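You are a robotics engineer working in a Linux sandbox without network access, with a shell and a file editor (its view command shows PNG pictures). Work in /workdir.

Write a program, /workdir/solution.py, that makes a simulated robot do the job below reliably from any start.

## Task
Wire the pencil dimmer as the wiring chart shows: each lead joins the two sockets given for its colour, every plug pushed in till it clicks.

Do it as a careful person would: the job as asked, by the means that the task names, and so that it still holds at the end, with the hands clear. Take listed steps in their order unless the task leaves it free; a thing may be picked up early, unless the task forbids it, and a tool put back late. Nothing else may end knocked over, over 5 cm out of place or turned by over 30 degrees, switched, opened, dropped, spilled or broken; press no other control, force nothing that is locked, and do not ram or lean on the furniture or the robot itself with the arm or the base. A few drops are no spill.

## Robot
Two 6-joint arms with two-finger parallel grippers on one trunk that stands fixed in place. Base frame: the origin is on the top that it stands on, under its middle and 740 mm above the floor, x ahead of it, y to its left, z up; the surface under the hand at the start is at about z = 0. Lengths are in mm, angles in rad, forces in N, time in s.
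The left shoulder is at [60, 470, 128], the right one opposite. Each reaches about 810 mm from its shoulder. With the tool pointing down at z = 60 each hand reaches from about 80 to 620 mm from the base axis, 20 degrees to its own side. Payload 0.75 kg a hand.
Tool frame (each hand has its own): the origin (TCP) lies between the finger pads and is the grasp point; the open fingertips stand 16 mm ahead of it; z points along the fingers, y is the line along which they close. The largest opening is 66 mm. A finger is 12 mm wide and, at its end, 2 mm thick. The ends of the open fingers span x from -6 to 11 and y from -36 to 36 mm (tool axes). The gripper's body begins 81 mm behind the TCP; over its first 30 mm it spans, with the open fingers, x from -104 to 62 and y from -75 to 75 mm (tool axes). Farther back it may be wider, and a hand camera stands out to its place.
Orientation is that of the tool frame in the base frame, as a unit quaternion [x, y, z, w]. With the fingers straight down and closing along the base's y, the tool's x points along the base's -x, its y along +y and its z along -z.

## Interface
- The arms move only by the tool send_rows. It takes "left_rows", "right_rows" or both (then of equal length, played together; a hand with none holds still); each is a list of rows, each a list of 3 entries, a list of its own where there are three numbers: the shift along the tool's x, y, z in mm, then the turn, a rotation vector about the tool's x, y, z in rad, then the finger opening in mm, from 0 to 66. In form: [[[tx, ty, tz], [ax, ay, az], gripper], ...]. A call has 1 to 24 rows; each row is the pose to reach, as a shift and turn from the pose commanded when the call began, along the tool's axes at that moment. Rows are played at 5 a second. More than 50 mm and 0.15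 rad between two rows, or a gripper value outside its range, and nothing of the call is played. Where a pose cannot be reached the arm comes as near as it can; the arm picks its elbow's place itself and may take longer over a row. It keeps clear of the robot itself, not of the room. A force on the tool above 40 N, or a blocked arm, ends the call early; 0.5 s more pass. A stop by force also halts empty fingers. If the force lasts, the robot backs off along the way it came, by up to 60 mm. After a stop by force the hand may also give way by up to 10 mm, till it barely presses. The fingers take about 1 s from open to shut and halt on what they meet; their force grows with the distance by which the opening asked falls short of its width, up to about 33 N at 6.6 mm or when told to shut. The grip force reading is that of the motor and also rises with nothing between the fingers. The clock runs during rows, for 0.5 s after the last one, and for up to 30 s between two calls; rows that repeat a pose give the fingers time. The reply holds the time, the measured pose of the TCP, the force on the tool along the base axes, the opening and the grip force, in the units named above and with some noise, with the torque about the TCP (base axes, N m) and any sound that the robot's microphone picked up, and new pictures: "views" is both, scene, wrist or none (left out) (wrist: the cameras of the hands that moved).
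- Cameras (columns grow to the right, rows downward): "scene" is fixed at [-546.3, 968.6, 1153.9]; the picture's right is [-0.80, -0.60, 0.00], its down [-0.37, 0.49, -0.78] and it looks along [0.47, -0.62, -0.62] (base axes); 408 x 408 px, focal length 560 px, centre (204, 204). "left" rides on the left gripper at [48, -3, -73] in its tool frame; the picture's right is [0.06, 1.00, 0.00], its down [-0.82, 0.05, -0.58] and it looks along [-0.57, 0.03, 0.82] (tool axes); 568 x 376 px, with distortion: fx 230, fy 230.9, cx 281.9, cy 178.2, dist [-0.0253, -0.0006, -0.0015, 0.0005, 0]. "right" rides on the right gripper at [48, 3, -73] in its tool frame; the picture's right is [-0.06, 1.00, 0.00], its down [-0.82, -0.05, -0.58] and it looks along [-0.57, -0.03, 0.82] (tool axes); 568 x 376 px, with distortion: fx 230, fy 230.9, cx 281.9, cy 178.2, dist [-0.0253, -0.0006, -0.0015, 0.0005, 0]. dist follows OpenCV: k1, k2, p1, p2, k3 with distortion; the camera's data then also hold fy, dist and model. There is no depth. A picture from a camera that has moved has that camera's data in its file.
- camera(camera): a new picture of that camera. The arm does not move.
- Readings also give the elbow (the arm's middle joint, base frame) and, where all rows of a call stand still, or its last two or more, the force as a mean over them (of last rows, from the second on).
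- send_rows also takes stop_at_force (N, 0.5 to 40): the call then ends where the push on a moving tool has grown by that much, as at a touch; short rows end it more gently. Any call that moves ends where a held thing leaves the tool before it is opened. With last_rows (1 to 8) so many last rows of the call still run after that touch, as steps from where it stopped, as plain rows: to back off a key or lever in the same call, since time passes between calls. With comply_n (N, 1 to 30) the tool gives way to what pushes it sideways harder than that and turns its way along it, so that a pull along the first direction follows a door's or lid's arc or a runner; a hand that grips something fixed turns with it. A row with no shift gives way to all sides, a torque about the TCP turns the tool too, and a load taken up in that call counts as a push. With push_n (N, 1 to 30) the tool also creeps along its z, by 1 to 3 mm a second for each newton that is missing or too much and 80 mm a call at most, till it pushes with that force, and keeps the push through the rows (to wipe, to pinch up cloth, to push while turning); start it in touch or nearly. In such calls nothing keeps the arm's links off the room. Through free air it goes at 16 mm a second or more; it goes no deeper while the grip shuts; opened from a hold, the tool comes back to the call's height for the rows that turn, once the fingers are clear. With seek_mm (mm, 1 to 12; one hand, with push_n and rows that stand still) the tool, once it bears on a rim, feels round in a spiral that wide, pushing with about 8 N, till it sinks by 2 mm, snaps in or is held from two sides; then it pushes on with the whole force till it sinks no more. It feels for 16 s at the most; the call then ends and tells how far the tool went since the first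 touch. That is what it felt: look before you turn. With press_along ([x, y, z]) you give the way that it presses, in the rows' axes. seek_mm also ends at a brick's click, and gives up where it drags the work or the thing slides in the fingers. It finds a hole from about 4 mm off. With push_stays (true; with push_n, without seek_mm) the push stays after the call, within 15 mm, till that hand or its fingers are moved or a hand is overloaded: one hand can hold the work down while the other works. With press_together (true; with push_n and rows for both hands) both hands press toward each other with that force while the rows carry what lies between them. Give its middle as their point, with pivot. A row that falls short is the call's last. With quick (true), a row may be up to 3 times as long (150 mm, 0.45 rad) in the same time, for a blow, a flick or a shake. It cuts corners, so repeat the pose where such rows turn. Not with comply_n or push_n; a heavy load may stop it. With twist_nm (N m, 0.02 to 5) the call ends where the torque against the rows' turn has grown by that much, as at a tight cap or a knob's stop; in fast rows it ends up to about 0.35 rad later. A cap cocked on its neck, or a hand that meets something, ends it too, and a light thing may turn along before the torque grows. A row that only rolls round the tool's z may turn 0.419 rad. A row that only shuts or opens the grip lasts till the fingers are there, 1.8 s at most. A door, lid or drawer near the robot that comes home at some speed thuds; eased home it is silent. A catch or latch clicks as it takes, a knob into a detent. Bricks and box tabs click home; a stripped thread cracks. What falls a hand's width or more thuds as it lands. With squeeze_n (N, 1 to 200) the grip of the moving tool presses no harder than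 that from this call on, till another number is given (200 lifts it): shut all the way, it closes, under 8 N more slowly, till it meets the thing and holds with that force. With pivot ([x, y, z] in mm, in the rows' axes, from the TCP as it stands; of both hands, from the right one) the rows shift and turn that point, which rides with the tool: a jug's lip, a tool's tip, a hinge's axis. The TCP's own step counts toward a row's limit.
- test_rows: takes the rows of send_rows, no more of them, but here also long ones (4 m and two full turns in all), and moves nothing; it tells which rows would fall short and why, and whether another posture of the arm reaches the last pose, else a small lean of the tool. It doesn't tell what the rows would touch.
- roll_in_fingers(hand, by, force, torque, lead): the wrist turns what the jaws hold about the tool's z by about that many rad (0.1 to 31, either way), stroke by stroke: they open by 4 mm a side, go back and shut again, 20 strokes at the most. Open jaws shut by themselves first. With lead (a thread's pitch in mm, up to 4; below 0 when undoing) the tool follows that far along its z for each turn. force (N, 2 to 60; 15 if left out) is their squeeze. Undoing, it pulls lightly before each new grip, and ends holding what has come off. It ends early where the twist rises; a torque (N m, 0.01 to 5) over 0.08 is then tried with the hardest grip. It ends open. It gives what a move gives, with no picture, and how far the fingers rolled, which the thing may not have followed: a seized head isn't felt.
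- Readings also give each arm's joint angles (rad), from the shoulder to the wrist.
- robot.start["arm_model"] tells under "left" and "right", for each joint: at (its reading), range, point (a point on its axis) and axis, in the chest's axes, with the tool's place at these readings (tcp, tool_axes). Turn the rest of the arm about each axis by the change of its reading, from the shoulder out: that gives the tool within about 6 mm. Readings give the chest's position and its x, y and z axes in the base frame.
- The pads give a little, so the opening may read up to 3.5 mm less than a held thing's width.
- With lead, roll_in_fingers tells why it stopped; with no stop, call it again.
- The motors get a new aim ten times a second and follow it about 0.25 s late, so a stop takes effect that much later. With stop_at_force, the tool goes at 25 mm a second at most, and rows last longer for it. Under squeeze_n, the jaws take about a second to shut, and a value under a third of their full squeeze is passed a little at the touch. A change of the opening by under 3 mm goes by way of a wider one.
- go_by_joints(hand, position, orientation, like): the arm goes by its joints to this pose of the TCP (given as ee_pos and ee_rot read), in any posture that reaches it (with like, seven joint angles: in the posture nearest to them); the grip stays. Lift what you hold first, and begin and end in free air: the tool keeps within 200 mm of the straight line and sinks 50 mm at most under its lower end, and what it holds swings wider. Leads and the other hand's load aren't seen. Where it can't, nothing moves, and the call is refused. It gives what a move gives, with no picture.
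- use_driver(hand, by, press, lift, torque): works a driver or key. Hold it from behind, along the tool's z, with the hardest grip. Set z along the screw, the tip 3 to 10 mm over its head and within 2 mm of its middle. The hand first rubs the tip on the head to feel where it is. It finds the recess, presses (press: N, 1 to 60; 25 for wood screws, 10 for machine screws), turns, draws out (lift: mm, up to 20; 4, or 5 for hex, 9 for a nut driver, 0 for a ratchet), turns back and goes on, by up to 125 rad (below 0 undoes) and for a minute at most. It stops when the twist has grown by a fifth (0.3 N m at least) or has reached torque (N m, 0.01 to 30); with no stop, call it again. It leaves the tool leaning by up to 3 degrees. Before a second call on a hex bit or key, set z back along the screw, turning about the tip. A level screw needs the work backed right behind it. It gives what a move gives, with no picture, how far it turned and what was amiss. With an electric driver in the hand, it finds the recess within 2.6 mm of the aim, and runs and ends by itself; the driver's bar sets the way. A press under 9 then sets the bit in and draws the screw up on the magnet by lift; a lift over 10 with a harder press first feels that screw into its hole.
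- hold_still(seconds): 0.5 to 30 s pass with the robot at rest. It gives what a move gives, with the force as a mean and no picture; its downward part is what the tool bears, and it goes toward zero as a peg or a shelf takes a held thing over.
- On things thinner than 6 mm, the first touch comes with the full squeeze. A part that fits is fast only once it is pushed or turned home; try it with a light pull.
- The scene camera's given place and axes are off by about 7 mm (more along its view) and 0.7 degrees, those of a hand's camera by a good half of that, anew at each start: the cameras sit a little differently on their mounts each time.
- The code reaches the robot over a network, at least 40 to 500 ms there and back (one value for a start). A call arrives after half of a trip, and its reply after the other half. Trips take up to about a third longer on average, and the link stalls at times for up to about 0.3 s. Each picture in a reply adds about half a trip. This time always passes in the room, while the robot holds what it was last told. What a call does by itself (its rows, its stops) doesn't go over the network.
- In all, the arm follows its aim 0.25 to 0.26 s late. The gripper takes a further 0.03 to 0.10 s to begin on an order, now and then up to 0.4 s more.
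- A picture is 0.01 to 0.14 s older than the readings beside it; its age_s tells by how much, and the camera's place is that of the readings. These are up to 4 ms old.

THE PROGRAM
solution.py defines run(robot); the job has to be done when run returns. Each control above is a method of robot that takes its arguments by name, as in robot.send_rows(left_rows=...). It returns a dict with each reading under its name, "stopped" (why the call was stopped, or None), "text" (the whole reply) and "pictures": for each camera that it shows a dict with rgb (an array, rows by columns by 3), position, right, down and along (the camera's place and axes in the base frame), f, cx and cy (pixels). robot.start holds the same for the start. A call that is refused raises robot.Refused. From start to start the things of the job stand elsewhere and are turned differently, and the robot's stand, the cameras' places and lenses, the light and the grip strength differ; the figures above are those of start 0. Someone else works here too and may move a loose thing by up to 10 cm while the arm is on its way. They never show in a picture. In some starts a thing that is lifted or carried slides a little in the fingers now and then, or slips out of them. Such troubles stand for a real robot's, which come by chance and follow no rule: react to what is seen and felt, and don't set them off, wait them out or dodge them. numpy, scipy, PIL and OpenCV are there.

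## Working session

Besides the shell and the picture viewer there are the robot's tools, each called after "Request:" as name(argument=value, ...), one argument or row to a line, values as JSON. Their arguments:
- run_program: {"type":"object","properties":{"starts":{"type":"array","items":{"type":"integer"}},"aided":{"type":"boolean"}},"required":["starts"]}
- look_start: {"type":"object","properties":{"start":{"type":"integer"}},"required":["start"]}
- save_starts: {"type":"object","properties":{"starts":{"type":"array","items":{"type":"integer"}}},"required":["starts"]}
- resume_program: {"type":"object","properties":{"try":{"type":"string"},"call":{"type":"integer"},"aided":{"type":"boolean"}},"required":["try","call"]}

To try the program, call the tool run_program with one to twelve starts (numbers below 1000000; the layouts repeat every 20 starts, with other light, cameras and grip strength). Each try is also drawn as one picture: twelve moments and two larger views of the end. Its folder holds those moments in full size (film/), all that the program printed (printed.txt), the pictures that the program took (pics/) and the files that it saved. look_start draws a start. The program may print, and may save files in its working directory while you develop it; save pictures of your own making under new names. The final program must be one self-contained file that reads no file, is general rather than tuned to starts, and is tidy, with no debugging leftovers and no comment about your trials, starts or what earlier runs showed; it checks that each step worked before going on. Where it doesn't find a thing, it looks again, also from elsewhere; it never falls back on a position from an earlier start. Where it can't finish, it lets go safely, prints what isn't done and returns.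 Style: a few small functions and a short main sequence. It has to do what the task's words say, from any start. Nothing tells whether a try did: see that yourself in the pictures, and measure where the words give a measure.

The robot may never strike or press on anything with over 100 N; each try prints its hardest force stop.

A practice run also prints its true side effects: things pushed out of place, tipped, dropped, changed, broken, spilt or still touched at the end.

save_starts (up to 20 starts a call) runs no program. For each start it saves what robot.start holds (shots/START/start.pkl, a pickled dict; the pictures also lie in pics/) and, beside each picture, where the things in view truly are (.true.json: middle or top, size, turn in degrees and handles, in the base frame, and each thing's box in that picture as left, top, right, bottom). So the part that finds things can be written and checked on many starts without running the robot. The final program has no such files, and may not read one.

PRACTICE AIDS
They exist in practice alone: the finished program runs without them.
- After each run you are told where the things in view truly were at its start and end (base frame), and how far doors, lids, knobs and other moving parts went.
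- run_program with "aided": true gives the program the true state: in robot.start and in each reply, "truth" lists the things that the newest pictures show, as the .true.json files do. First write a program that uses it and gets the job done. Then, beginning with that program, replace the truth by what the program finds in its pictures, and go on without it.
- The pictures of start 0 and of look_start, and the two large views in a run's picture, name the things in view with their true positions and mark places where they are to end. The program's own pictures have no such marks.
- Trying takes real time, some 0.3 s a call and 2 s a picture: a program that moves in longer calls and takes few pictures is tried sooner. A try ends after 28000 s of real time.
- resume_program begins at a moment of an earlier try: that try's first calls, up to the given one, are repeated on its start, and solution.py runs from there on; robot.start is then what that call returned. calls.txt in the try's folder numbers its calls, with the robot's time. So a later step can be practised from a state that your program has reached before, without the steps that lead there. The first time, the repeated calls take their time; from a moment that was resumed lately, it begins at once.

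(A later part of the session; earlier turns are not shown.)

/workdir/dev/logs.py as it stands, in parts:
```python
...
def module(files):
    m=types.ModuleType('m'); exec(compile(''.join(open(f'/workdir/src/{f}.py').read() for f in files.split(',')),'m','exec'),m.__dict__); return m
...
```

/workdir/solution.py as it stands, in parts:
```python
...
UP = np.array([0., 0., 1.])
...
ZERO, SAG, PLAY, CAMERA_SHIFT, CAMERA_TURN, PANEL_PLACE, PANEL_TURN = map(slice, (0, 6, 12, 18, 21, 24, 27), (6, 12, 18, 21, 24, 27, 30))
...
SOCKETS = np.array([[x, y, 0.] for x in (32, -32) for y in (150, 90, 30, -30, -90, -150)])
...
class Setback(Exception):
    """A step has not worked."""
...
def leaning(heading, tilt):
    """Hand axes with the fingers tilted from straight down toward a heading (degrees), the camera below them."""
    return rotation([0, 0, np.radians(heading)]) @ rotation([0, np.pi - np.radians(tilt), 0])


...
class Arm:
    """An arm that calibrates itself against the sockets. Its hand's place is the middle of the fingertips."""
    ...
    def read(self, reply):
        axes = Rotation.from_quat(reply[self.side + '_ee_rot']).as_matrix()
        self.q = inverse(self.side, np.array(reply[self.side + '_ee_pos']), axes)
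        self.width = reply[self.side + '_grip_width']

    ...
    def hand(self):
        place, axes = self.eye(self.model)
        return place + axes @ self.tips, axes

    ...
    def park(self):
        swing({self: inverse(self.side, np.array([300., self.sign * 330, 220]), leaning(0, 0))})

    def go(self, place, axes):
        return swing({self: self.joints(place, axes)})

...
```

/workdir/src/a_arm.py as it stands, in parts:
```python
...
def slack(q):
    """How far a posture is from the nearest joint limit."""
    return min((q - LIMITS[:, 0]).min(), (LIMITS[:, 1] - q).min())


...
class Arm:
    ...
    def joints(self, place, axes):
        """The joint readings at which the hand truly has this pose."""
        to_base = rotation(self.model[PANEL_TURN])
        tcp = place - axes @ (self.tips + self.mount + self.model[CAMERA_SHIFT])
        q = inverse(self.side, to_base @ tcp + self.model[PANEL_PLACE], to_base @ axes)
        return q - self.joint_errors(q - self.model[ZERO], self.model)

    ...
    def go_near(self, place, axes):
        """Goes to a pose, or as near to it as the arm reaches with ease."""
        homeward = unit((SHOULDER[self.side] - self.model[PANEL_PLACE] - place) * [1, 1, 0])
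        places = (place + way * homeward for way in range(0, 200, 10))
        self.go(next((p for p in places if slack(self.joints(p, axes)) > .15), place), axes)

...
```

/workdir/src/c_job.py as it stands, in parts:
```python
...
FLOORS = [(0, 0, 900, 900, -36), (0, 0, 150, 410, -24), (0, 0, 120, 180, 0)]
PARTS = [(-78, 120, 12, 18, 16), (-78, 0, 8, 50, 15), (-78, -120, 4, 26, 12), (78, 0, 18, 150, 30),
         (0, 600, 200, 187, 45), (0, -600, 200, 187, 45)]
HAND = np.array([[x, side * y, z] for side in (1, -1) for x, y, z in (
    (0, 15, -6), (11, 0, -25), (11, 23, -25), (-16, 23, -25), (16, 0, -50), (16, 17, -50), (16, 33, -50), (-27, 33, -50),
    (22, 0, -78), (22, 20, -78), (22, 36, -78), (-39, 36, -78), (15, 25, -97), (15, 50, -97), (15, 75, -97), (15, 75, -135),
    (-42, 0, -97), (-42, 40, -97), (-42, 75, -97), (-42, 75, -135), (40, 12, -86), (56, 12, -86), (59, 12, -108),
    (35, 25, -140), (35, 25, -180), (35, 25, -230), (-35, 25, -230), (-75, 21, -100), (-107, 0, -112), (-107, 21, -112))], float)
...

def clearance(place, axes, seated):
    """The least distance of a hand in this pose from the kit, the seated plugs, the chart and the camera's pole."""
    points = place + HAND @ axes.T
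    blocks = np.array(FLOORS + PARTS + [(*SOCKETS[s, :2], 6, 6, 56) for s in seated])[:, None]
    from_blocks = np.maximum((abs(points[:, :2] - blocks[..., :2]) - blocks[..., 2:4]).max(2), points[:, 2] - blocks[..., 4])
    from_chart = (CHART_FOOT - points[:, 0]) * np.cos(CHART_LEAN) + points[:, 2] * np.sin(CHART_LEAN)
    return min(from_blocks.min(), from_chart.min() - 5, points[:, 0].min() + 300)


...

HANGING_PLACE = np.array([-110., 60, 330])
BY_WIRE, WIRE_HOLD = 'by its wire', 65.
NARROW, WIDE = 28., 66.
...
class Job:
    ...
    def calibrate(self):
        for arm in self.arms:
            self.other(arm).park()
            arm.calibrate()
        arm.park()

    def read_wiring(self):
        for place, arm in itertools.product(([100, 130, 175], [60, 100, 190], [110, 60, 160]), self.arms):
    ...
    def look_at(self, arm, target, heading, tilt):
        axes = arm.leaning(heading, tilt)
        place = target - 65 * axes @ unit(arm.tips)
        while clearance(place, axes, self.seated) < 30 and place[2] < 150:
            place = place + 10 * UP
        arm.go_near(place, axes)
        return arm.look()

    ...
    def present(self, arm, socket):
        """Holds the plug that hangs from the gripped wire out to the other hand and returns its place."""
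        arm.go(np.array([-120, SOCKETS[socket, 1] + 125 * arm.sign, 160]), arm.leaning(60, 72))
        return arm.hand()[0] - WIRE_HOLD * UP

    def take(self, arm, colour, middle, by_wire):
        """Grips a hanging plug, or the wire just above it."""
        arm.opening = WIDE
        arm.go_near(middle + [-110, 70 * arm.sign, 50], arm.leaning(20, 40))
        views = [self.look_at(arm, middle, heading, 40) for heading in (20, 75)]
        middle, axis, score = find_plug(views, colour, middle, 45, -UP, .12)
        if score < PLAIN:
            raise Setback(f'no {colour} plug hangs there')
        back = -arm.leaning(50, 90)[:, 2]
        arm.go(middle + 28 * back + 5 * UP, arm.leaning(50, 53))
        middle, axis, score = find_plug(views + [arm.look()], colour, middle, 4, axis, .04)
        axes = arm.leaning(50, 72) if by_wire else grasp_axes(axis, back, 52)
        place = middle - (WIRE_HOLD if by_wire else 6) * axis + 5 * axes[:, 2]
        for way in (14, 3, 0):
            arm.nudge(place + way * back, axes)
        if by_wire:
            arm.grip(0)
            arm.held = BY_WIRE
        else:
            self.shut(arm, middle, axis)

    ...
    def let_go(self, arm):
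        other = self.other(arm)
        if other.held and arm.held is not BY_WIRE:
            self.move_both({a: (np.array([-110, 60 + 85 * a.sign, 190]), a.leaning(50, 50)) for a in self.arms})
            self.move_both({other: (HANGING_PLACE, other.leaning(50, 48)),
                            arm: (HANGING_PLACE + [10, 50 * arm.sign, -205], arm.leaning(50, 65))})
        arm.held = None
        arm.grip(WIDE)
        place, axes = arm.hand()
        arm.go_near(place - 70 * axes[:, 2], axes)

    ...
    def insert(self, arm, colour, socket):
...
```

```bash
cd /workdir; cat src/debug.py; cat dev/mk2.py; cat dev/fake.py; cat dev/logs.py
```

```text
# ================= development only
import pickle, base64, sys, time, traceback
np.set_printoptions(precision=1, suppress=True, linewidth=200)
cv2.setNumThreads(1)
ARMS, LAST, NCALL = {}, {}, [0]
def note(*a):
    with open('notes.txt', 'a') as f: f.write(' '.join(str(x) for x in a) + '\n')
def caller():
    f, out = sys._getframe(2), []
    while f and f.f_code.co_name != 'run':
        if f.f_code.co_name not in ('play', 'swing', '<lambda>', '<listcomp>', '_look', 'call', 'w', '_play'): out.append(f.f_code.co_name)
        f = f.f_back
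    return '.'.join(out[::-1][-3:])
def snapshot(r, **kw):
    r = dict(r); r.pop('arm_model', None)
    r['pictures'] = {c: {**p, 'rgb': cv2.imencode('.png', p['rgb'])[1]} for c, p in r.get('pictures', {}).items()}
    st = {s: {k: (tuple(v) if isinstance(v, tuple) else v) for k, v in a.__dict__.items() if k not in ('robot', 'other')} for s, a in ARMS.items()}
    with open('log.pkl', 'ab') as f: pickle.dump(dict(n=NCALL[0], r=r, state=st, **kw), f)
class Spy:
    def __init__(s, robot): s.robot, s.start, s.Refused = robot, robot.start, robot.Refused
    def __getattr__(s, name):
        def call(**kw):
            NCALL[0] += 1
            r = LAST['r'] = getattr(s.robot, name)(**kw)
            return r
        return call
_play0, _look0, _init0 = play, Arm.look, Arm.__init__
def play(paths, **kw):
    r = _play0(paths, **kw); tag = caller()
    extra = [l for l in r['text'].split('\n') if not l.startswith(('time_s', 'left_', 'right_', 'chest', 'left joints', 'right joints', 'stops so far'))]
    for a in paths:
        note(NCALL[0], tag, a.side[0].upper(), r['time_s'], a.hand()[0], 'lag', np.round((a.aim - a.q) * 1000).astype(int), 'F', np.round(r.get(a.side + '_mean force', r[a.side + '_force'])).astype(int), 'w', a.width, *extra)
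    snapshot(r, tag=tag)
    return r
def _look(a, *k, **kw):
    before = a.hand()[0]; v = _look0(a, *k, **kw); tag = caller()
    note(NCALL[0], tag, 'LOOK', a.side[0].upper(), 'moved', a.hand()[0] - before)
    v.n, v.truth = NCALL[0], LAST['r'].get('truth')
    snapshot(LAST['r'], tag=tag, side=a.side)
    return v
def _init(a, robot, side):
    if STATE: a.__dict__.update(pickle.loads(base64.b64decode(STATE))[side]); a.robot = robot
    else: _init0(a, robot, side)
    ARMS[side] = a
Arm.look, Arm.__init__ = _look, _init
if 'STATE' not in globals(): STATE = None
else:
    NCALL[0] = CALL0
    Arm.calibrate = lambda a: None
_run0 = run
def run(robot):
    t = time.process_time()
    try: _run0(Spy(robot))
    except Exception: note(traceback.format_exc()); print('EXC', traceback.format_exc()[-300:])
    note('cpu', time.process_time() - t)
def panel_of(truth):
    nom = {'red': (-98, 1), 'green': (0, 1), 'orange': (98, 1), 'yellow': (-98, -1), 'blue': (0, -1), 'black': (98, -1)}
    a, b = [], []
    for c, (x, s) in nom.items():
        P = [t['centre'] for t in truth if t['name'] == c + ' banana plug']
        if len(P) == 2: a.append(x + 241.4j * s); b.append(np.mean(P, 0) @ [1, 1j, 0])
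    a, b = np.array(a), np.array(b); k = np.vdot(a - a.mean(), b - b.mean()); k /= abs(k); o = b.mean() - k * a.mean()
    return np.array([o.real, o.imag, 36]), rotation([0, 0, np.angle(k)])
def true_plugs(truth, colour, panel):
    lead = [t for t in truth if t['name'] == colour + ' patch lead']
    out = []
    for t in truth:
        if t['name'] == colour + ' banana plug':
            c = np.array(t['centre']); ax = -UP
            if lead:
                k = np.array(lead[0]['corners']); d = abs(np.linalg.norm(k - c, axis=1) - 27)
                if d.min() < 3: ax = unit(c - k[d.argmin()])
            out.append(((c - panel[0]) @ panel[1], ax @ panel[1], t['tilt']))
    return out
if 'Job' in globals():
    _find0, _jinit0, _step0, _rec0, _chart0 = find_plug, Job.__init__, Job.step, Job.recover, read_chart
    PANEL, NREC = [None], [0]
    def find_plug(views, colour, *a):
        p, ax, s = _find0(views, colour, *a); o = ''
        for v in views[::-1]:
            T = true_plugs(v.truth, colour, PANEL[0]) if v.truth and PANEL[0] else []
            if T:
                ce, ta, tl = min(T, key=lambda x: np.linalg.norm(x[0] - p)); sd = unit(np.cross(ta, ce - views[-1].place)); B = np.array([np.cross(sd, ta), sd, ta])
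                o = f'err {B @ (p - ce)} ang {np.degrees(B @ ax)[:2]}'
                if np.linalg.norm(p - ce) < 20: break
        note('  FIND', [v.n for v in views][-3:], colour, '%.2f' % s, p, (ax * 100).round().astype(int), o)
        with open('finds.pkl', 'ab') as f: pickle.dump(dict(tag=caller(), views=[v.n for v in views], colour=colour, args=a, out=(p, ax, s), panel=PANEL[0]), f)
        return p, ax, s
    def read_chart(v):
        w = _chart0(v); note('CHART', w); return w
    def _jinit(j, robot):
        _jinit0(j, robot)
        if STATE: j.seated = set(SEATED)
        elif 'truth' in robot.start: PANEL[0] = panel_of(robot.start['truth'])
    def _step(j, colour, sockets):
        note('STEP', colour, sorted(j.seated), [(round(grip_angle(a)), a.held[0]) if isinstance(a.held, tuple) else a.held for a in j.arms])
        for a in j.arms:
            if isinstance(a.held, str): a.held = BY_WIRE
        try: _step0(j, colour, sockets)
        except Setback as e:
            note('SETBACK', e); NREC[0] += 1
            if NREC[0] > MAXREC: raise RuntimeError('too many')
            raise
    Job.__init__, Job.step = _jinit, _step
    MAXREC = 5
"""mk2.py a.py,b.py [rundir call]"""
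import sys,pickle,base64
sys.path.insert(0,'/workdir/dev')
from logs import *
src=''
for f in sys.argv[1].split(','):
    if f=='debug' and len(sys.argv)>2:
        e=[e for e in loadlog(sys.argv[2]) if e['n']<=int(sys.argv[3])][-1]
        src+=f"\nSTATE = {base64.b64encode(pickle.dumps(e['state']))!r}\nCALL0 = {sys.argv[3]}\n"
    src+=open(f'/workdir/src/{f}.py').read()
open('/workdir/solution.py','w').write(src)
compile(src,'s','exec')
"""kinematic dry run: no pictures, ideal plugs"""
import sys; sys.path.insert(0,'/workdir/dev')
from logs import *
import traceback
np.set_printoptions(precision=2,suppress=True,linewidth=200)
for Y in (-45,-95,-145):
    m=module('a_arm,b_see,c_job'); T=[0]; worst={}
    def init(a,robot,side):
        a.robot=robot; a.side=side; a.sign=1 if side=='left' else -1; a.model=np.zeros(30); a.model[24:27]=335,Y,36; a.mount=np.array([48,0,-73.]); a.tips=np.array([2.75,0,16])-a.mount
        a.q=a.aim=m.inverse(side,np.array([335,a.sign*110,230.]),a.leaning(0,0)); a.opening=a.width=66; a.droop=np.zeros(6); a.held=None
    m.Arm.__init__=init; m.STICTION*=0; m.STIFFNESS*=1e6
    def play(paths,**k):
        f=sys._getframe(1)
        while f.f_code.co_name in('swing','go','go_near','nudge','press','rise','move_both','look_at'): f=f.f_back
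        tag=f'{f.f_code.co_name}:{f.f_lineno}'
        n=len(next(iter(paths.values()))); T[0]+=.8+.2*n
        for i in range(n):
            for a,p in paths.items(): a.q=a.aim=p[i]; a.width=max(a.opening,11)
            P=[a.hand()[0]+m.HAND@a.hand()[1].T for a in job.arms]
            d=np.linalg.norm(P[0][:,None]-P[1],axis=2).min()
            c=min(m.clearance(*a.hand(),job.seated-{CUR[0]}) for a in paths); s=min(m.slack(a.q) for a in paths)
            worst[tag]=np.minimum(worst.get(tag,[999]*3),[d,c,s])
        return {'stopped':None,'text':'snap'}
    m.play=play; m.Arm.look=lambda a,*k:0; CUR=[0]
    nom={'red':(-98,1),'green':(0,1),'orange':(98,1),'yellow':(-98,-1),'blue':(0,-1),'black':(98,-1)}
    def find(views,c,mid,reach,axis,sway,shun=(),w=3):
        if len(views)>3: return np.array([nom[c][0]+(21 if len(shun) else -21),241.4*nom[c][1],-18]),np.array([0.,-nom[c][1],0]),1
        return mid*1.,(axis if np.any(axis) else np.array([0.,-nom[c][1],0])),1
    m.find_plug=find
    sp=m.Job.socket_pose
    def sp2(j,a,s,*k):
        p,R=sp(j,a,s,*k); CUR[0]=s; H[s+1]=(round(-a.sign*np.degrees(np.arctan2(R[1,2],R[0,2]))),round(m.clearance(p-16*m.UP,R,j.seated-{s}))); return p,R
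    m.Job.socket_pose=sp2; H={}
    m.Job.recover=lambda j:(traceback.print_exc(),sys.exit())
    job=m.Job(None)
    for a in job.arms: a.park()
    W=dict(red=[0,6],yellow=[7,9],green=[8,10],blue=[5,11],orange=[2,4],black=[1,3]); m.read_chart=lambda v:W; job.read_wiring()
    for c in sorted(W,key=lambda c:m.awkwardness(W[c])): job.wire(c,W[c])
    print(Y,'time',T[0],H)
    for k,v in worst.items():
        if v[0]<50 or v[1]<25 or v[2]<.2: print('  ',k,v)
import sys,pickle,cv2,numpy as np,glob,types
def rundir(run):
    a,_,b=str(run).partition(':')
    return glob.glob(f'/workdir/runs/{int(a):03d}_start{b or "*"}')[0]
def loadlog(run):
    out=[]
    with open(rundir(run)+'/log.pkl','rb') as f:
        while True:
            try: out.append(pickle.load(f))
            except EOFError: return out
def module(files):
    m=types.ModuleType('m'); exec(compile(''.join(open(f'/workdir/src/{f}.py').read() for f in files.split(',')),'m','exec'),m.__dict__); return m
def arm_of(e,m,side=None):
    a=m.Arm.__new__(m.Arm); a.__dict__.update(pickle.loads(pickle.dumps(e['state'][side or e['side']]))); return a
def pic_of(e):
    p=dict(e['r']['pictures'][e['side']]); p['rgb']=cv2.imdecode(p['rgb'],1); return p
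def view_of(e,m):
    a=arm_of(e,m); v=a.view(pic_of(e),a.model); v.n=e['n']; v.free=a.past_fingers(v); return v
def grid(ims,cols,out='/workdir/tmp/v.png'):
    h=max(i.shape[0] for i in ims);w=max(i.shape[1] for i in ims)
    ims=[cv2.copyMakeBorder(i,0,h-i.shape[0],0,w-i.shape[1],0) for i in ims]
    while len(ims)%cols: ims.append(np.zeros_like(ims[0]))
    cv2.imwrite(out,np.vstack([np.hstack(ims[i:i+cols]) for i in range(0,len(ims),cols)])[...,::-1])
if __name__=='__main__':
    L=loadlog(sys.argv[1]); cols=int(sys.argv[2]); sc=float(sys.argv[3]); tags=sys.argv[4:]
    ims=[]
    for e in L:
        def hit(t):
            if '-' in t: a,b=map(int,t.split('-')); return a<=e['n']<=b
            return t==str(e['n']) or (not t.isdigit() and t in e['tag'])
        if 'side' in e and (not tags or any(map(hit,tags))):
            im=cv2.resize(pic_of(e)['rgb'][::-1,::-1].copy(),None,fx=sc,fy=sc,interpolation=cv2.INTER_AREA)
            cv2.putText(im,f"{e['n']} {e['tag'][-24:]} {e['side'][0]}",(5,15),0,0.45,(0,255,255),1); ims.append(im)
    grid(ims,cols); print(len(ims))
```

View /workdir/start0/pics/000_scene.png

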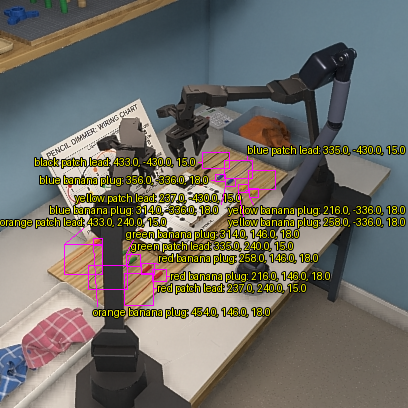

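```bash
cd /workdir; ls runs/010_start0 runs/010_start0/film; python3 dev/fake.py; cat src/x2.py
```

```text
runs/010_start0:
calls.txt
film
film.png
log.pkl
notes.txt
pics
printed.txt
solution.py

runs/010_start0/film:
00_0s.png
01_20s.png
02_41s.png
03_58s.png
04_74s.png
05_91s.png
06_109s.png
07_129s.png
08_154s.png
09_180s.png
10_214s.png
11_239s.png
-45 time 566.7999999999997 {3: (30, 17), 5: (30, 15), 2: (40, 15), 4: (30, 17), 9: (0, 14), 11: (25, 15), 8: (30, 14), 10: (0, 14), 12: (10, 14), 6: (60, 15), 7: (75, 17), 1: (65, 15)}
   pick_up:576 [438.21  14.14   0.39]
   pick_up:580 [468.12   8.96   0.32]
   grip:309 [9.78 8.96 0.29]
   hang:595 [434.35  17.05   0.39]
   take:610 [  56.53 -102.67    0.67]
   take:611 [  4.88 -77.99   0.51]
   take:616 [39.76 11.24  0.41]
   take:621 [ 9.78 24.03  0.39]
   insert:661 [47.68 14.6   0.33]
   insert:662 [50.88 18.6   0.28]
   enter:684 [56.11 16.74  0.28]
   enter:688 [58.28 14.74  0.28]
   enter:690 [62.62 13.56  0.28]
   push_home:698 [70.66 13.56  0.29]
   insert:676 [70.66 13.56  0.29]
   insert:678 [65.1  18.86  0.3 ]
   insert:679 [58.7  22.52  0.36]
   let_go:644 [31.18 10.28  0.42]
-95 time 570.1999999999992 {3: (30, 17), 5: (30, 15), 2: (40, 15), 4: (30, 17), 9: (0, 14), 11: (25, 15), 8: (30, 14), 10: (0, 14), 12: (10, 14), 6: (60, 15), 7: (80, 17), 1: (70, 13)}
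   pick_up:576 [388.97  14.14   0.38]
   pick_up:580 [421.89   8.96   0.32]
   grip:309 [9.78 8.96 0.32]
   hang:595 [385.28  15.96   0.38]
   take:610 [  55.43 -102.67    0.67]
   take:611 [  3.96 -78.36   0.54]
   take:616 [39.76 11.24  0.4 ]
   take:621 [ 9.78 24.03  0.37]
   insert:661 [45.95  4.28  0.33]
   insert:662 [50.79 18.6   0.29]
   enter:684 [56.11 16.74  0.3 ]
   enter:688 [58.28 14.17  0.31]
   enter:690 [62.62 13.56  0.33]
   push_home:698 [70.66 13.42  0.33]
   insert:676 [70.66 13.42  0.33]
   insert:678 [64.84 18.97  0.34]
   insert:679 [58.7  22.52  0.37]
   let_go:644 [27.02 10.28  0.39]
-145 time 573.3999999999995 {3: (30, 17), 5: (25, 12), 2: (40, 15), 4: (25, 13), 9: (85, 13), 11: (25, 15), 8: (30, 14), 10: (0, 14), 12: (10, 14), 6: (60, 15), 7: (45, 13), 1: (75, 12)}
   pick_up:576 [340.46  14.14   0.42]
   pick_up:580 [376.63   8.96   0.36]
   grip:309 [9.78 8.96 0.32]
   hang:595 [336.96  13.38   0.43]
   take:610 [  53.65 -102.67    0.64]
   take:611 [  5.93 -87.51   0.59]
   take:616 [39.76 11.24  0.36]
   take:621 [ 9.78 24.03  0.32]
   insert:661 [57.06  0.52  0.34]
   insert:662 [50.68 18.6   0.3 ]
   enter:684 [56.11 16.74  0.31]
   enter:688 [58.28 13.72  0.33]
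   enter:690 [62.62 13.02  0.32]
   push_home:698 [70.66 11.66  0.32]
   insert:676 [70.66 11.66  0.32]
   insert:678 [64.47 19.4   0.35]
   insert:679 [58.7  22.52  0.4 ]
   let_go:644 [26.11 10.28  0.33]
def insert(arm, colour, p, R):
    arm.go(p + 25 * UP, R); c, ax = see(arm, colour, p)
    h, Rh = arm.hand(); note('  tip err', c + 25.5 * ax - (h + Rh @ arm.held[0]))
    for z in (14, 8, 3, 0): arm.nudge(p + UP * z, R)
    note('droop', arm.droop * 1000)
    for z, f in ((-3, 1), (-7, 3), (-11, 4), (-15, 6), (-16, 9), (-16, 12), (-16, 15), (-16, 18), (-16, 21), (-16, 24)):
        r = arm.press(p + UP * z, R, f)
        h, Rh = arm.hand(); fw = unit(R[:, 2] * [1, 1, 0]); B = np.array([fw, R[:, 1], UP])
        note('   ', f, 'off', B @ (h - p), 'rot', np.degrees(B @ rotation_vector(Rh @ R.T)), 'F', B @ r[arm.side + '_force'])
        if 'snap' in r['text']: break
    see(arm, colour, p)
    swing({arm: arm.q}); arm.grip(30)
    arm.go(p - R[:, 2] * 60, R); see(arm, colour, p)
    arm.go(p - R[:, 2] * 120 + 40 * UP, R)
    arm.go([-100, 95 + arm.sign * 230, 170], leaning(-40 * arm.sign, 25))
def run(robot):
    global PANEL
    PANEL = np.array([336, -145, 36.]), np.eye(3)
    L, R = Arm(robot, 'left'), Arm(robot, 'right')
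    insert(L, 'orange', *seat_pose(L, 2, []))
    insert(R, 'orange', *seat_pose(R, 4, [2]))
```

View /workdir/runs/010_start0/film.png

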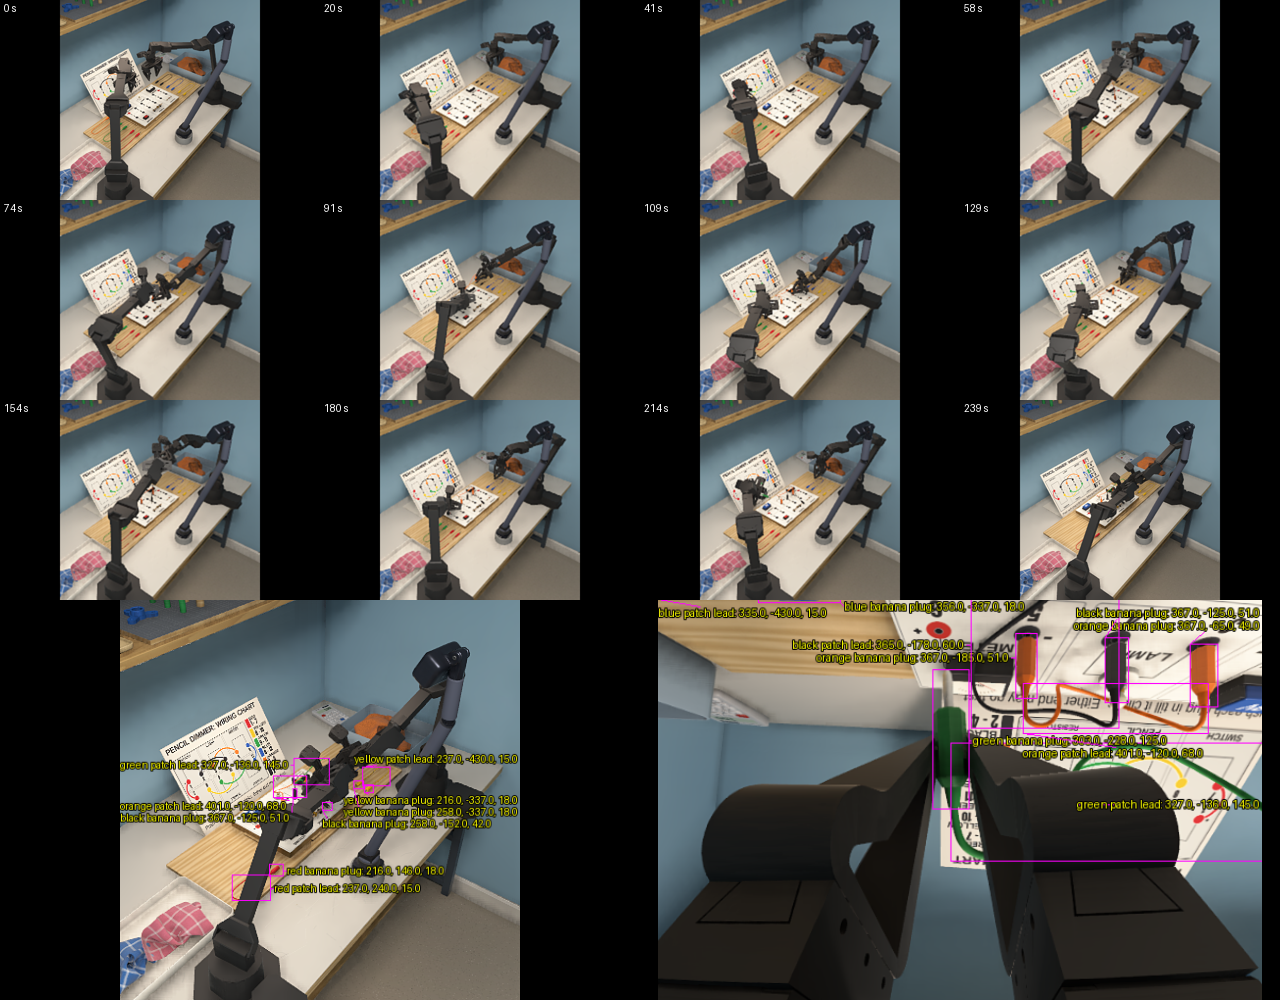

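```bash
cd /workdir; cat src/x1.py
```

```text
HAND = np.array([[x, s * y, z] for s in (1, -1) for x, y, z in (
    (5, 17, 0), (11, 0, -25), (11, 25, -25), (16, 0, -50), (16, 17, -50), (16, 35, -50), (22, 0, -78), (22, 20, -78), (22, 37, -78),
    (15, 25, -97), (15, 50, -97), (15, 75, -97), (15, 75, -135), (40, 12, -86), (56, 12, -86), (59, 12, -108), (35, 25, -140), (35, 25, -180),
    (-42, 75, -97), (-75, 21, -100), (-107, 21, -112))], float)
def clearance(place, axes, taken):
    boxes = [(-78, 0, 12, 150, 16), (78, 0, 18, 150, 30)] + [(*SOCKETS[s, :2], 6, 6, 58) for s in taken]
    boxes = np.array(boxes)[:, None]
    pts = place + HAND @ axes.T
    return np.maximum((abs(pts[:, :2] - boxes[..., :2]) - boxes[..., 2:4]).max(2), pts[:, 2] - boxes[..., 4]).min()
def upright(arm, heading):
    tip, axis = arm.held
    return leaning(heading, np.degrees(np.arctan2(axis[0], axis[2])))
def seat_pose(arm, s, taken):
    def merit(h):
        R = upright(arm, h); p = SOCKETS[s] - R @ arm.held[0]
        return min(clearance(p - 16 * UP, R, taken), 14, 40 * min(slack(arm.joints(p + z * UP, R)) for z in (-16, 60))) - abs(h + 30 * arm.sign) / 50
    h = max(-arm.sign * np.arange(-10, 91, 5), key=merit); note('PLAN', s + 1, h, merit(h))
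    R = upright(arm, h)
    return SOCKETS[s] - R @ arm.held[0], R
def grasp_frame(axis, alpha, side):
    side = unit(side - axis * (side @ axis)); a = np.radians(alpha)
    z = np.cos(a) * axis - np.sin(a) * side; x = np.sin(a) * axis + np.cos(a) * side
    return np.column_stack([x, np.cross(z, x), z])
def see(arm, colour, guess):
    v = arm.look()
    P = true_plugs(v.truth, colour, PANEL)
    note('  TRUTH', [(c, np.round(a, 2).tolist(), t) for c, a, t in P])
    return min(P, key=lambda p: np.linalg.norm(p[0] - guess))[:2] if P else (guess, -UP)
def shut(arm, c, ax):
    arm.grip(0); h, R = arm.hand()
    arm.held = (R.T @ (c + 25.5 * ax - h) * [1, 0, 1], unit(R.T @ ax * [1, 0, 1]))
def pick(arm, colour, c, ax):
    R = grasp_frame(ax, 48, UP); arm.opening = 30
    arm.go(c + UP * 110, grasp_frame(ax, 70, UP)); c, ax = see(arm, colour, c)
    R = grasp_frame(ax, 48, UP)
    arm.go(c + UP * 40, R); c, ax = see(arm, colour, c)
    R = grasp_frame(ax, 48, UP); p = c - 3 * ax - .5 * UP
    for z in (20, 8, 2, 0): arm.nudge(p + UP * z, R)
    shut(arm, c, ax); see(arm, colour, c)
    arm.go(p + UP * 150, R)
def take(arm, colour, c, wire=False):
    h = -50 * arm.sign; arm.opening = 66
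    R = leaning(h, 72 if wire else 53); back = -unit(R[:, 2] * [1, 1, 0])
    arm.go(c + 100 * back + 45 * UP, leaning(h, 45))
    for s in (1, -1):
        arm.go(c + 45 * back + 40 * UP + 50 * s * R[:, 1], leaning(h, 45))
        for k in range(3): c2, ax = see(arm, colour, c)
    c = c2
    up = 65 if wire else 5
    arm.go(c + up * UP + 25 * back, R); c, ax = see(arm, colour, c)
    p = c - up * ax + 5 * R[:, 2]
    for d in (10, 2, 0): arm.nudge(p + d * back, R)
    c, ax = see(arm, colour, c)
    shut(arm, c, ax); see(arm, colour, c)
    return c
def insert(arm, colour, p, R):
    arm.go(p + 25 * UP, R); c, ax = see(arm, colour, p)
    h, Rh = arm.hand(); note('  tip err', c + 25.5 * ax - (h + Rh @ arm.held[0]))
    for z in (14, 8, 3, 0): arm.nudge(p + UP * z, R)
    for z in (-4, -8): arm.nudge(p + UP * z, R, True)
    text = ''
    if arm.hand()[0][2] > p[2] - 4:
        text = play({arm: [arm.aim] * 2}, seek_mm=6, push_n=20, press_along=(forward(arm.side, arm.aim)[1].T @ -UP).tolist())['text']
    p = np.r_[arm.hand()[0][:2], p[2]]
    for z in (-15, -20, -24, -28, -32):
        if 'snap' in text: break
        text = arm.nudge(p + UP * z, R, True)['text']
    swing({arm: arm.q}); arm.grip(30)
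    arm.go(p - R[:, 2] * 60, R); see(arm, colour, p)
    arm.go(p - R[:, 2] * 120 + 40 * UP, R)
    arm.go([-100, 95 + arm.sign * 230, 170], leaning(-40 * arm.sign, 25))
def do_lead(L, Rr, colour, sockets, x, near, taken):
    far = L if near is Rr else Rr
    pick(near, colour, np.array([x, near.sign * 241.4, -18]), np.array([0., -near.sign, 0]))
    mine, other = sorted(sockets, key=lambda s: (-near.sign * SOCKETS[s, 1], SOCKETS[s, 0]))
    same = near.sign * SOCKETS[other, 1] > 0
    H = np.array([-110., 60, 330])
    near.go([x - 30, near.sign * 230, 320], upright(near, -70 * near.sign))
    near.go(H, upright(near, -50 * near.sign))
    c = take(far, colour, H - 230 * UP + 20 * unit(near.hand()[1][:, 2] * [1, 1, 0]), same)
    near.go(H + [0, near.sign * 130, -90], upright(near, -40 * near.sign))
    p, R = seat_pose(near, mine, taken)
    if same:
        wait = (np.array([-120, SOCKETS[mine, 1] - near.sign * 130, 150]), leaning(-60 * far.sign, 72))
    else:
        p2, R2 = seat_pose(far, other, taken + [mine]); wait = (p2 + [0, far.sign * 30, 80], R2)
    swing({near: near.joints(p + 80 * UP, R), far: far.joints(*wait)})
    see(far, colour, c)
    insert(near, colour, p, R); taken.append(mine)
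    if same:
        take(near, colour, far.hand()[0] - 65 * UP)
        far.grip(66); far.go(wait[0] - 100 * wait[1][:, 2], wait[1]); far.go([-100, 95 + far.sign * 230, 170], leaning(-40 * far.sign, 25))
        far = near
        p2, R2 = seat_pose(far, other, taken); far.go(p2 + 80 * UP, R2)
    insert(far, colour, p2, R2); taken.append(other)
    see(Rr, colour, c)
def run(robot):
    global PANEL
    PANEL = panel_of(robot.start['truth']); note('PANEL', PANEL[0], rotation_vector(PANEL[1])[2])
    L, R = Arm(robot, 'left'), Arm(robot, 'right')
    R.park(); L.calibrate(); L.park(); R.calibrate(); R.park()
    taken = []
    for colour, sockets, x, near in (('orange', (2, 4), 77, L), ('black', (1, 3), 77, R), ('green', (8, 10), -21, L), ('yellow', (7, 9), -77, R), ('red', (0, 6), -77, L), ('blue', (5, 11), -21, R)):
        do_lead(L, R, colour, sockets, x, near, taken)
```

```bash
cd /workdir; python3 - <<'E'
s=open('src/c_job.py').read()
s=s.replace('''def clearance(place, axes, seated):
    """The least distance of a hand in this pose from the kit, the seated plugs, the chart and the camera's pole."""
    points = place + HAND @ axes.T
    blocks = np.array(FLOORS + PARTS + [(*SOCKETS[s, :2], 6, 6, 56) for s in seated])[:, None]''','''def clearance(arm, place, axes, seated):
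    """The least distance of a hand in this pose from the kit, the seated plugs, the chart and the robot's mast."""
    points = place + HAND @ axes.T
    mast = (*-arm.model[PANEL_PLACE][:2], 30, 30, 900)
    blocks = np.array([*FLOORS, *PARTS, mast, *((*SOCKETS[s, :2], 6, 6, 56) for s in seated)])[:, None]''')
s=s.replace("from_chart.min() - 5, points[:, 0].min() + 300)","from_chart.min() - 5)")
s=s.replace("clearance(place","clearance(arm, place").replace("clearance(arm, arm,","clearance(arm,")
s=s.replace("HANGING_PLACE = np.array([-110., 60, 330])\n","")
s=s.replace("HANGING_PLACE","self.hanging_place")
s=s.replace('''            arm.calibrate()
        arm.park()
''','''            arm.calibrate()
        arm.park()
        self.hanging_place = np.array([-110, -arm.model[PANEL_PLACE][1], 330])
''')
s=s.replace("arm.go(np.array([-120, SOCKETS[socket, 1] + 125 * arm.sign, 160]), arm.leaning(60, 72))","arm.go(np.array([-100, SOCKETS[socket, 1] + 50 * arm.sign, 160]), arm.leaning(80, 72))")
s=s.replace('''        arm.go_near(middle + [-110, 70 * arm.sign, 50], arm.leaning(20, 40))
        views = [self.look_at(arm, middle, heading, 40) for heading in (20, 75)]''','''        back = -arm.leaning(50, 90)[:, 2]
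        arm.go_near(middle + 120 * back + 50 * UP, arm.leaning(50, 40))
        views = [self.look_at(arm, middle, heading, 40) for heading in (85, 35)]''')
s=s.replace('''            raise Setback(f'no {colour} plug hangs there')
        back = -arm.leaning(50, 90)[:, 2]
''','''            raise Setback(f'no {colour} plug hangs there')
        arm.opening = 44.
''')
s=s.replace("(np.array([-110, 60 + 85 * a.sign, 190]), a.leaning(50, 50))","(self.hanging_place + [0, 85 * a.sign, -140], a.leaning(50, 50))")
open('src/c_job.py','w').write(s)
s=open('dev/fake.py').read()
s=s.replace("m.clearance(*a.hand()","m.clearance(a,*a.hand()")
s=s.replace("    for a in job.arms: a.park()\n","    m.Arm.calibrate=lambda a:0; job.calibrate()\n")
s=s.replace("P=[a.hand()[0]+m.HAND@a.hand()[1].T for a in job.arms]","P=[a.hand()[0]+dense(a.width)@a.hand()[1].T for a in job.arms]")
s=s.replace("d=np.linalg.norm(P[0][:,None]-P[1],axis=2).min()","d=cKDTree(P[0]).query(P[1])[0].min()")
s=s.replace("for Y in (","""from scipy.spatial import cKDTree
import functools
@functools.lru_cache
def dense(w):
    P=[]
    for z in np.arange(0,-97,-8):
        t=min(-z/78,1)
        for x in np.linspace(5+17*t,-5-34*t,5):
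            for y in (w/2,w/2+2+20*t): P+=[(x,y,z),(x,-y,z)]
    def box(a,b): return np.stack(np.meshgrid(*[np.linspace(p,q,int(abs(q-p)/12)+2) for p,q in zip(a,b)]),-1).reshape(-1,3).tolist()
    return np.array(P+box((-42,-75,-97),(15,75,-135))+box((30,-21,-84),(60,21,-110))+box((-35,-25,-97),(35,25,-240))+box((-107,-21,-100),(-40,21,-125)))
for Y in (""",1)
open('dev/fake.py','w').write(s)
E
python3 dev/fake.py; python3 dev/mk2.py a_arm,b_see,c_job,debug; sed -n '600,632p' solution.py
```

```text
        arm.go(self.hanging_place, arm.leaning(50, 48))
        return arm.hand()[0] + [28, 0, -230]

    def present(self, arm, socket):
        """Holds the plug that hangs from the gripped wire out to the other hand and returns its place."""
        arm.go(np.array([-100, SOCKETS[socket, 1] + 50 * arm.sign, 160]), arm.leaning(80, 72))
        return arm.hand()[0] - WIRE_HOLD * UP

    def take(self, arm, colour, middle, by_wire):
        """Grips a hanging plug, or the wire just above it."""
        arm.opening = WIDE
        back = -arm.leaning(50, 90)[:, 2]
        arm.go_near(middle + 120 * back + 50 * UP, arm.leaning(50, 40))
        views = [self.look_at(arm, middle, heading, 40) for heading in (85, 35)]
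        middle, axis, score = find_plug(views, colour, middle, 45, -UP, .12)
        if score < PLAIN:
            raise Setback(f'no {colour} plug hangs there')
        arm.opening = 44.
        arm.go(middle + 28 * back + 5 * UP, arm.leaning(50, 53))
        middle, axis, score = find_plug(views + [arm.look()], colour, middle, 4, axis, .04)
        axes = arm.leaning(50, 72) if by_wire else grasp_axes(axis, back, 52)
        place = middle - (WIRE_HOLD if by_wire else 6) * axis + 5 * axes[:, 2]
        for way in (14, 3, 0):
            arm.nudge(place + way * back, axes)
        if by_wire:
            arm.grip(0)
            arm.held = BY_WIRE
        else:
            self.shut(arm, middle, axis)

    def move_both(self, poses):
        """Moves both hands together; one that is up high first steps aside."""
        for arm in self.arms:Traceback (most recent call last):
  File "/workdir/dev/fake.py", line 49, in <module>
    for c in sorted(W,key=lambda c:m.awkwardness(W[c])): job.wire(c,W[c])
                                                         ~~~~~~~~^^^^^^^^
  File "m", line 767, in wire
  File "m", line 746, in step
  File "m", line 662, in insert
  File "/workdir/dev/fake.py", line 43, in sp2
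    p,R=sp(j,a,s,*k); CUR[0]=s; H[s+1]=(round(-a.sign*np.degrees(np.arctan2(R[1,2],R[0,2]))),round(m.clearance(p-16*m.UP,R,j.seated-{s}))); return p,R
                                                                                                   ~~~~~~~~~~~^^^^^^^^^^^^^^^^^^^^^^^^^^
TypeError: clearance() missing 1 required positional argument: 'seated'
```

```bash
cd /workdir; sed -i 's/m.clearance(p-16/m.clearance(a,p-16/; s/v\[0\]<50 or v\[1\]<25/v[0]<40 or v[1]<11 or (v[1]<35 and k[:4] in ("take","pres","let_","look","read"))/' dev/fake.py; python3 dev/fake.py
```

```text
-45 time 565.1999999999997 {3: (30, 17), 5: (30, 15), 2: (40, 15), 4: (30, 17), 9: (0, 14), 11: (25, 15), 8: (30, 14), 10: (0, 14), 12: (10, 14), 6: (60, 15), 7: (75, 17), 1: (65, 15)}
   pick_up:581 [463.2    8.96   0.32]
   grip:309 [2.29 8.96 0.17]
   take:612 [25.8  55.54  0.64]
   take:618 [38.74 53.59  0.37]
   take:623 [20.52 50.62  0.31]
   present:605 [36.13 77.32  0.17]
   let_go:646 [31.73 89.83  0.19]
-95 time 568.7999999999996 {3: (30, 17), 5: (30, 15), 2: (40, 15), 4: (30, 17), 9: (0, 14), 11: (25, 15), 8: (30, 14), 10: (0, 14), 12: (10, 14), 6: (60, 15), 7: (80, 17), 1: (70, 13)}
   pick_up:581 [416.94   8.96   0.32]
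   grip:309 [2.29 8.96 0.11]
   take:612 [25.13 51.02  0.56]
   take:613 [37.64 32.49  0.57]
   take:618 [39.4  42.74  0.34]
   take:623 [20.52 51.02  0.26]
   insert:663 [45.95 16.09  0.19]
   present:605 [36.13 77.32  0.11]
   let_go:646 [23.   86.03  0.13]
-145 time 575.7999999999994 {3: (30, 17), 5: (25, 12), 2: (40, 15), 4: (25, 13), 9: (85, 13), 11: (25, 15), 8: (30, 14), 10: (0, 14), 12: (10, 14), 6: (60, 15), 7: (45, 13), 1: (75, 12)}
   pick_up:581 [371.65   8.96   0.36]
   grip:309 [2.29 8.96 0.16]
   take:612 [27.1  25.28  0.52]
   take:613 [31.32 24.93  0.53]
   take:618 [31.1  37.14  0.32]
   take:623 [20.52 51.02  0.25]
   insert:663 [57.28 17.53  0.19]
   present:605 [36.13 77.32  0.16]
   let_go:646 [14.19 76.95  0.15]
```

```bash
cd /workdir; cat > tmp/q.py <<'E'
import sys; sys.path.insert(0,'/workdir/dev')
from logs import *
np.set_printoptions(precision=2,suppress=True,linewidth=200)
m=module('a_arm,b_see,c_job')
def mk(side,Y):
    a=m.Arm.__new__(m.Arm); a.side=side; a.sign=1 if side=='left' else -1; a.model=np.zeros(30); a.model[24:27]=335,Y,36; a.mount=np.array([48,0,-73.]); a.tips=np.array([2.75,0,16])-a.mount; return a
if __name__=='__main__':
  for h,t in ((80,72),(70,72),(60,72),(60,66),(50,72),(90,66)):
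    print(h,t)
    for side,Y in (('right',-45),('right',-145),('left',-45),('left',-145)):
        a=mk(side,Y); q=a.joints(np.array([-100,-100*a.sign,160.]),a.leaning(h,t)); print('  ',side,Y,q,round(m.slack(q),2))
E
python3 tmp/q.py
```

```text
80 72
   right -45 [ 1.16  0.12  1.99  2.33  0.31 -2.43] 0.31
   right -145 [ 1.01 -0.15  2.31  2.16  0.44 -2.33] 0.44
   left -45 [-1.25  0.36  1.62 -2.18  0.17  2.23] 0.17
   left -145 [-1.31  0.69  1.06 -0.59  0.16  0.61] 0.16
70 72
   right -45 [ 1.27  0.11  2.   -2.96  0.23  2.98] 0.08
   right -145 [ 1.15 -0.17  2.34  2.89  0.29 -2.92] 0.13
   left -45 [-1.33  0.36  1.63  2.37  0.14 -2.41] 0.14
   left -145 [-1.37  0.7   1.06  0.82  0.2  -0.86] 0.2
60 72
   right -45 [ 1.36  0.13  1.98 -2.15  0.36  2.28] 0.36
   right -145 [ 1.29 -0.16  2.33 -2.44  0.35  2.54] 0.35
   left -45 [-1.41  0.39  1.59  1.77  0.35 -1.9 ] 0.35
   left -145 [-1.44  0.74  0.98  1.12  0.41 -1.21] 0.41
60 66
   right -45 [ 1.36  0.12  1.91 -1.64  0.28  1.77] 0.28
   right -145 [ 1.28 -0.18  2.26 -1.95  0.23  2.05] 0.23
   left -45 [-1.4   0.39  1.52  1.24  0.34 -1.37] 0.34
   left -145 [-1.43  0.77  0.86  0.76  0.52 -0.85] 0.45
50 72
   right -45 [ 1.45  0.17  1.91 -1.8   0.57  2.04] 0.57
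   right -145 [ 1.41 -0.12  2.28 -1.96  0.55  2.2 ] 0.55
   left -45 [-1.48  0.44  1.51  1.57  0.57 -1.77] 0.57
   left -145 [-1.49  0.83  0.82  1.14  0.65 -1.27] 0.39
90 66
   right -45 [ 1.08  0.14  1.87  1.53  0.44 -1.74] 0.44
   right -145 [ 0.92 -0.11  2.19  1.57  0.59 -1.87] 0.59
   left -45 [-1.18  0.39  1.5  -1.25  0.38  1.4 ] 0.38
   left -145 [-1.25  0.75  0.89 -0.7   0.47  0.78] 0.47
```

```bash
cd /workdir; sed -i 's/arm.leaning(80, 72))/arm.leaning(60, 70))/; s/        arm.grip(WIDE)/        arm.grip(NARROW)/' src/c_job.py; python3 dev/fake.py;  sed -i 's/arm.leaning(60, 70))/arm.leaning(90, 66))/' src/c_job.py; python3 dev/fake.py
```

```text
-45 time 563.5999999999997 {3: (30, 17), 5: (30, 15), 2: (40, 15), 4: (30, 17), 9: (0, 14), 11: (25, 15), 8: (30, 14), 10: (0, 14), 12: (10, 14), 6: (60, 15), 7: (75, 17), 1: (65, 15)}
   pick_up:581 [463.2    8.96   0.32]
   grip:309 [7.67 8.96 0.29]
   take:612 [23.73 55.54  0.64]
   take:613 [25.29 50.49  0.65]
   take:618 [26.15 53.59  0.37]
   take:623 [16.33 50.62  0.31]
   present:605 [29.24 69.3   0.33]
   let_go:646 [26.34 41.16  0.35]
-95 time 567.3999999999996 {3: (30, 17), 5: (30, 15), 2: (40, 15), 4: (30, 17), 9: (0, 14), 11: (25, 15), 8: (30, 14), 10: (0, 14), 12: (10, 14), 6: (60, 15), 7: (80, 17), 1: (70, 13)}
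   pick_up:581 [416.94   8.96   0.32]
   grip:309 [7.67 8.96 0.26]
   take:612 [22.82 51.02  0.56]
   take:613 [25.29 32.49  0.57]
   take:618 [26.46 42.74  0.34]
   take:623 [16.33 51.02  0.26]
   present:605 [29.24 69.3   0.32]
   let_go:646 [26.07 36.41  0.34]
-145 time 572.9999999999995 {3: (30, 17), 5: (25, 12), 2: (40, 15), 4: (25, 13), 9: (85, 13), 11: (25, 15), 8: (30, 14), 10: (0, 14), 12: (10, 14), 6: (60, 15), 7: (45, 13), 1: (75, 12)}
   pick_up:581 [371.65   8.96   0.36]
   grip:309 [7.67 8.96 0.25]
   take:612 [24.99 25.28  0.52]
   take:613 [21.67 24.93  0.53]
   take:618 [22.83 37.14  0.32]
   take:623 [16.33 51.02  0.25]
   present:605 [29.24 69.3   0.3 ]
   let_go:646 [25.47 36.41  0.3 ]
-45 time 563.7999999999996 {3: (30, 17), 5: (30, 15), 2: (40, 15), 4: (30, 17), 9: (0, 14), 11: (25, 15), 8: (30, 14), 10: (0, 14), 12: (10, 14), 6: (60, 15), 7: (75, 17), 1: (65, 15)}
   pick_up:581 [463.2    8.96   0.32]
   grip:309 [13.43  8.96  0.29]
   take:612 [26.52 55.54  0.64]
   take:618 [39.59 53.59  0.37]
   take:623 [22.25 50.62  0.31]
   present:605 [36.94 79.61  0.37]
-95 time 567.3999999999996 {3: (30, 17), 5: (30, 15), 2: (40, 15), 4: (30, 17), 9: (0, 14), 11: (25, 15), 8: (30, 14), 10: (0, 14), 12: (10, 14), 6: (60, 15), 7: (80, 17), 1: (70, 13)}
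   pick_up:581 [416.94   8.96   0.32]
   grip:309 [13.43  8.96  0.26]
   take:612 [25.91 51.02  0.56]
   take:613 [37.28 32.49  0.57]
   take:623 [22.25 51.02  0.26]
   present:605 [36.94 79.13  0.36]
-145 time 572.3999999999994 {3: (30, 17), 5: (25, 12), 2: (40, 15), 4: (25, 13), 9: (85, 13), 11: (25, 15), 8: (30, 14), 10: (0, 14), 12: (10, 14), 6: (60, 15), 7: (45, 13), 1: (75, 12)}
   pick_up:581 [371.65   8.96   0.36]
   grip:309 [13.43  8.96  0.25]
   take:612 [27.88 25.28  0.52]
   take:613 [31.89 24.93  0.53]
   take:618 [31.8  37.14  0.32]
   take:623 [22.25 51.02  0.25]
   present:605 [36.94 80.62  0.39]
```

```bash
cd /workdir; python3 dev/mk2.py a_arm,b_see,c_job,debug
```

```text
(no output)
```

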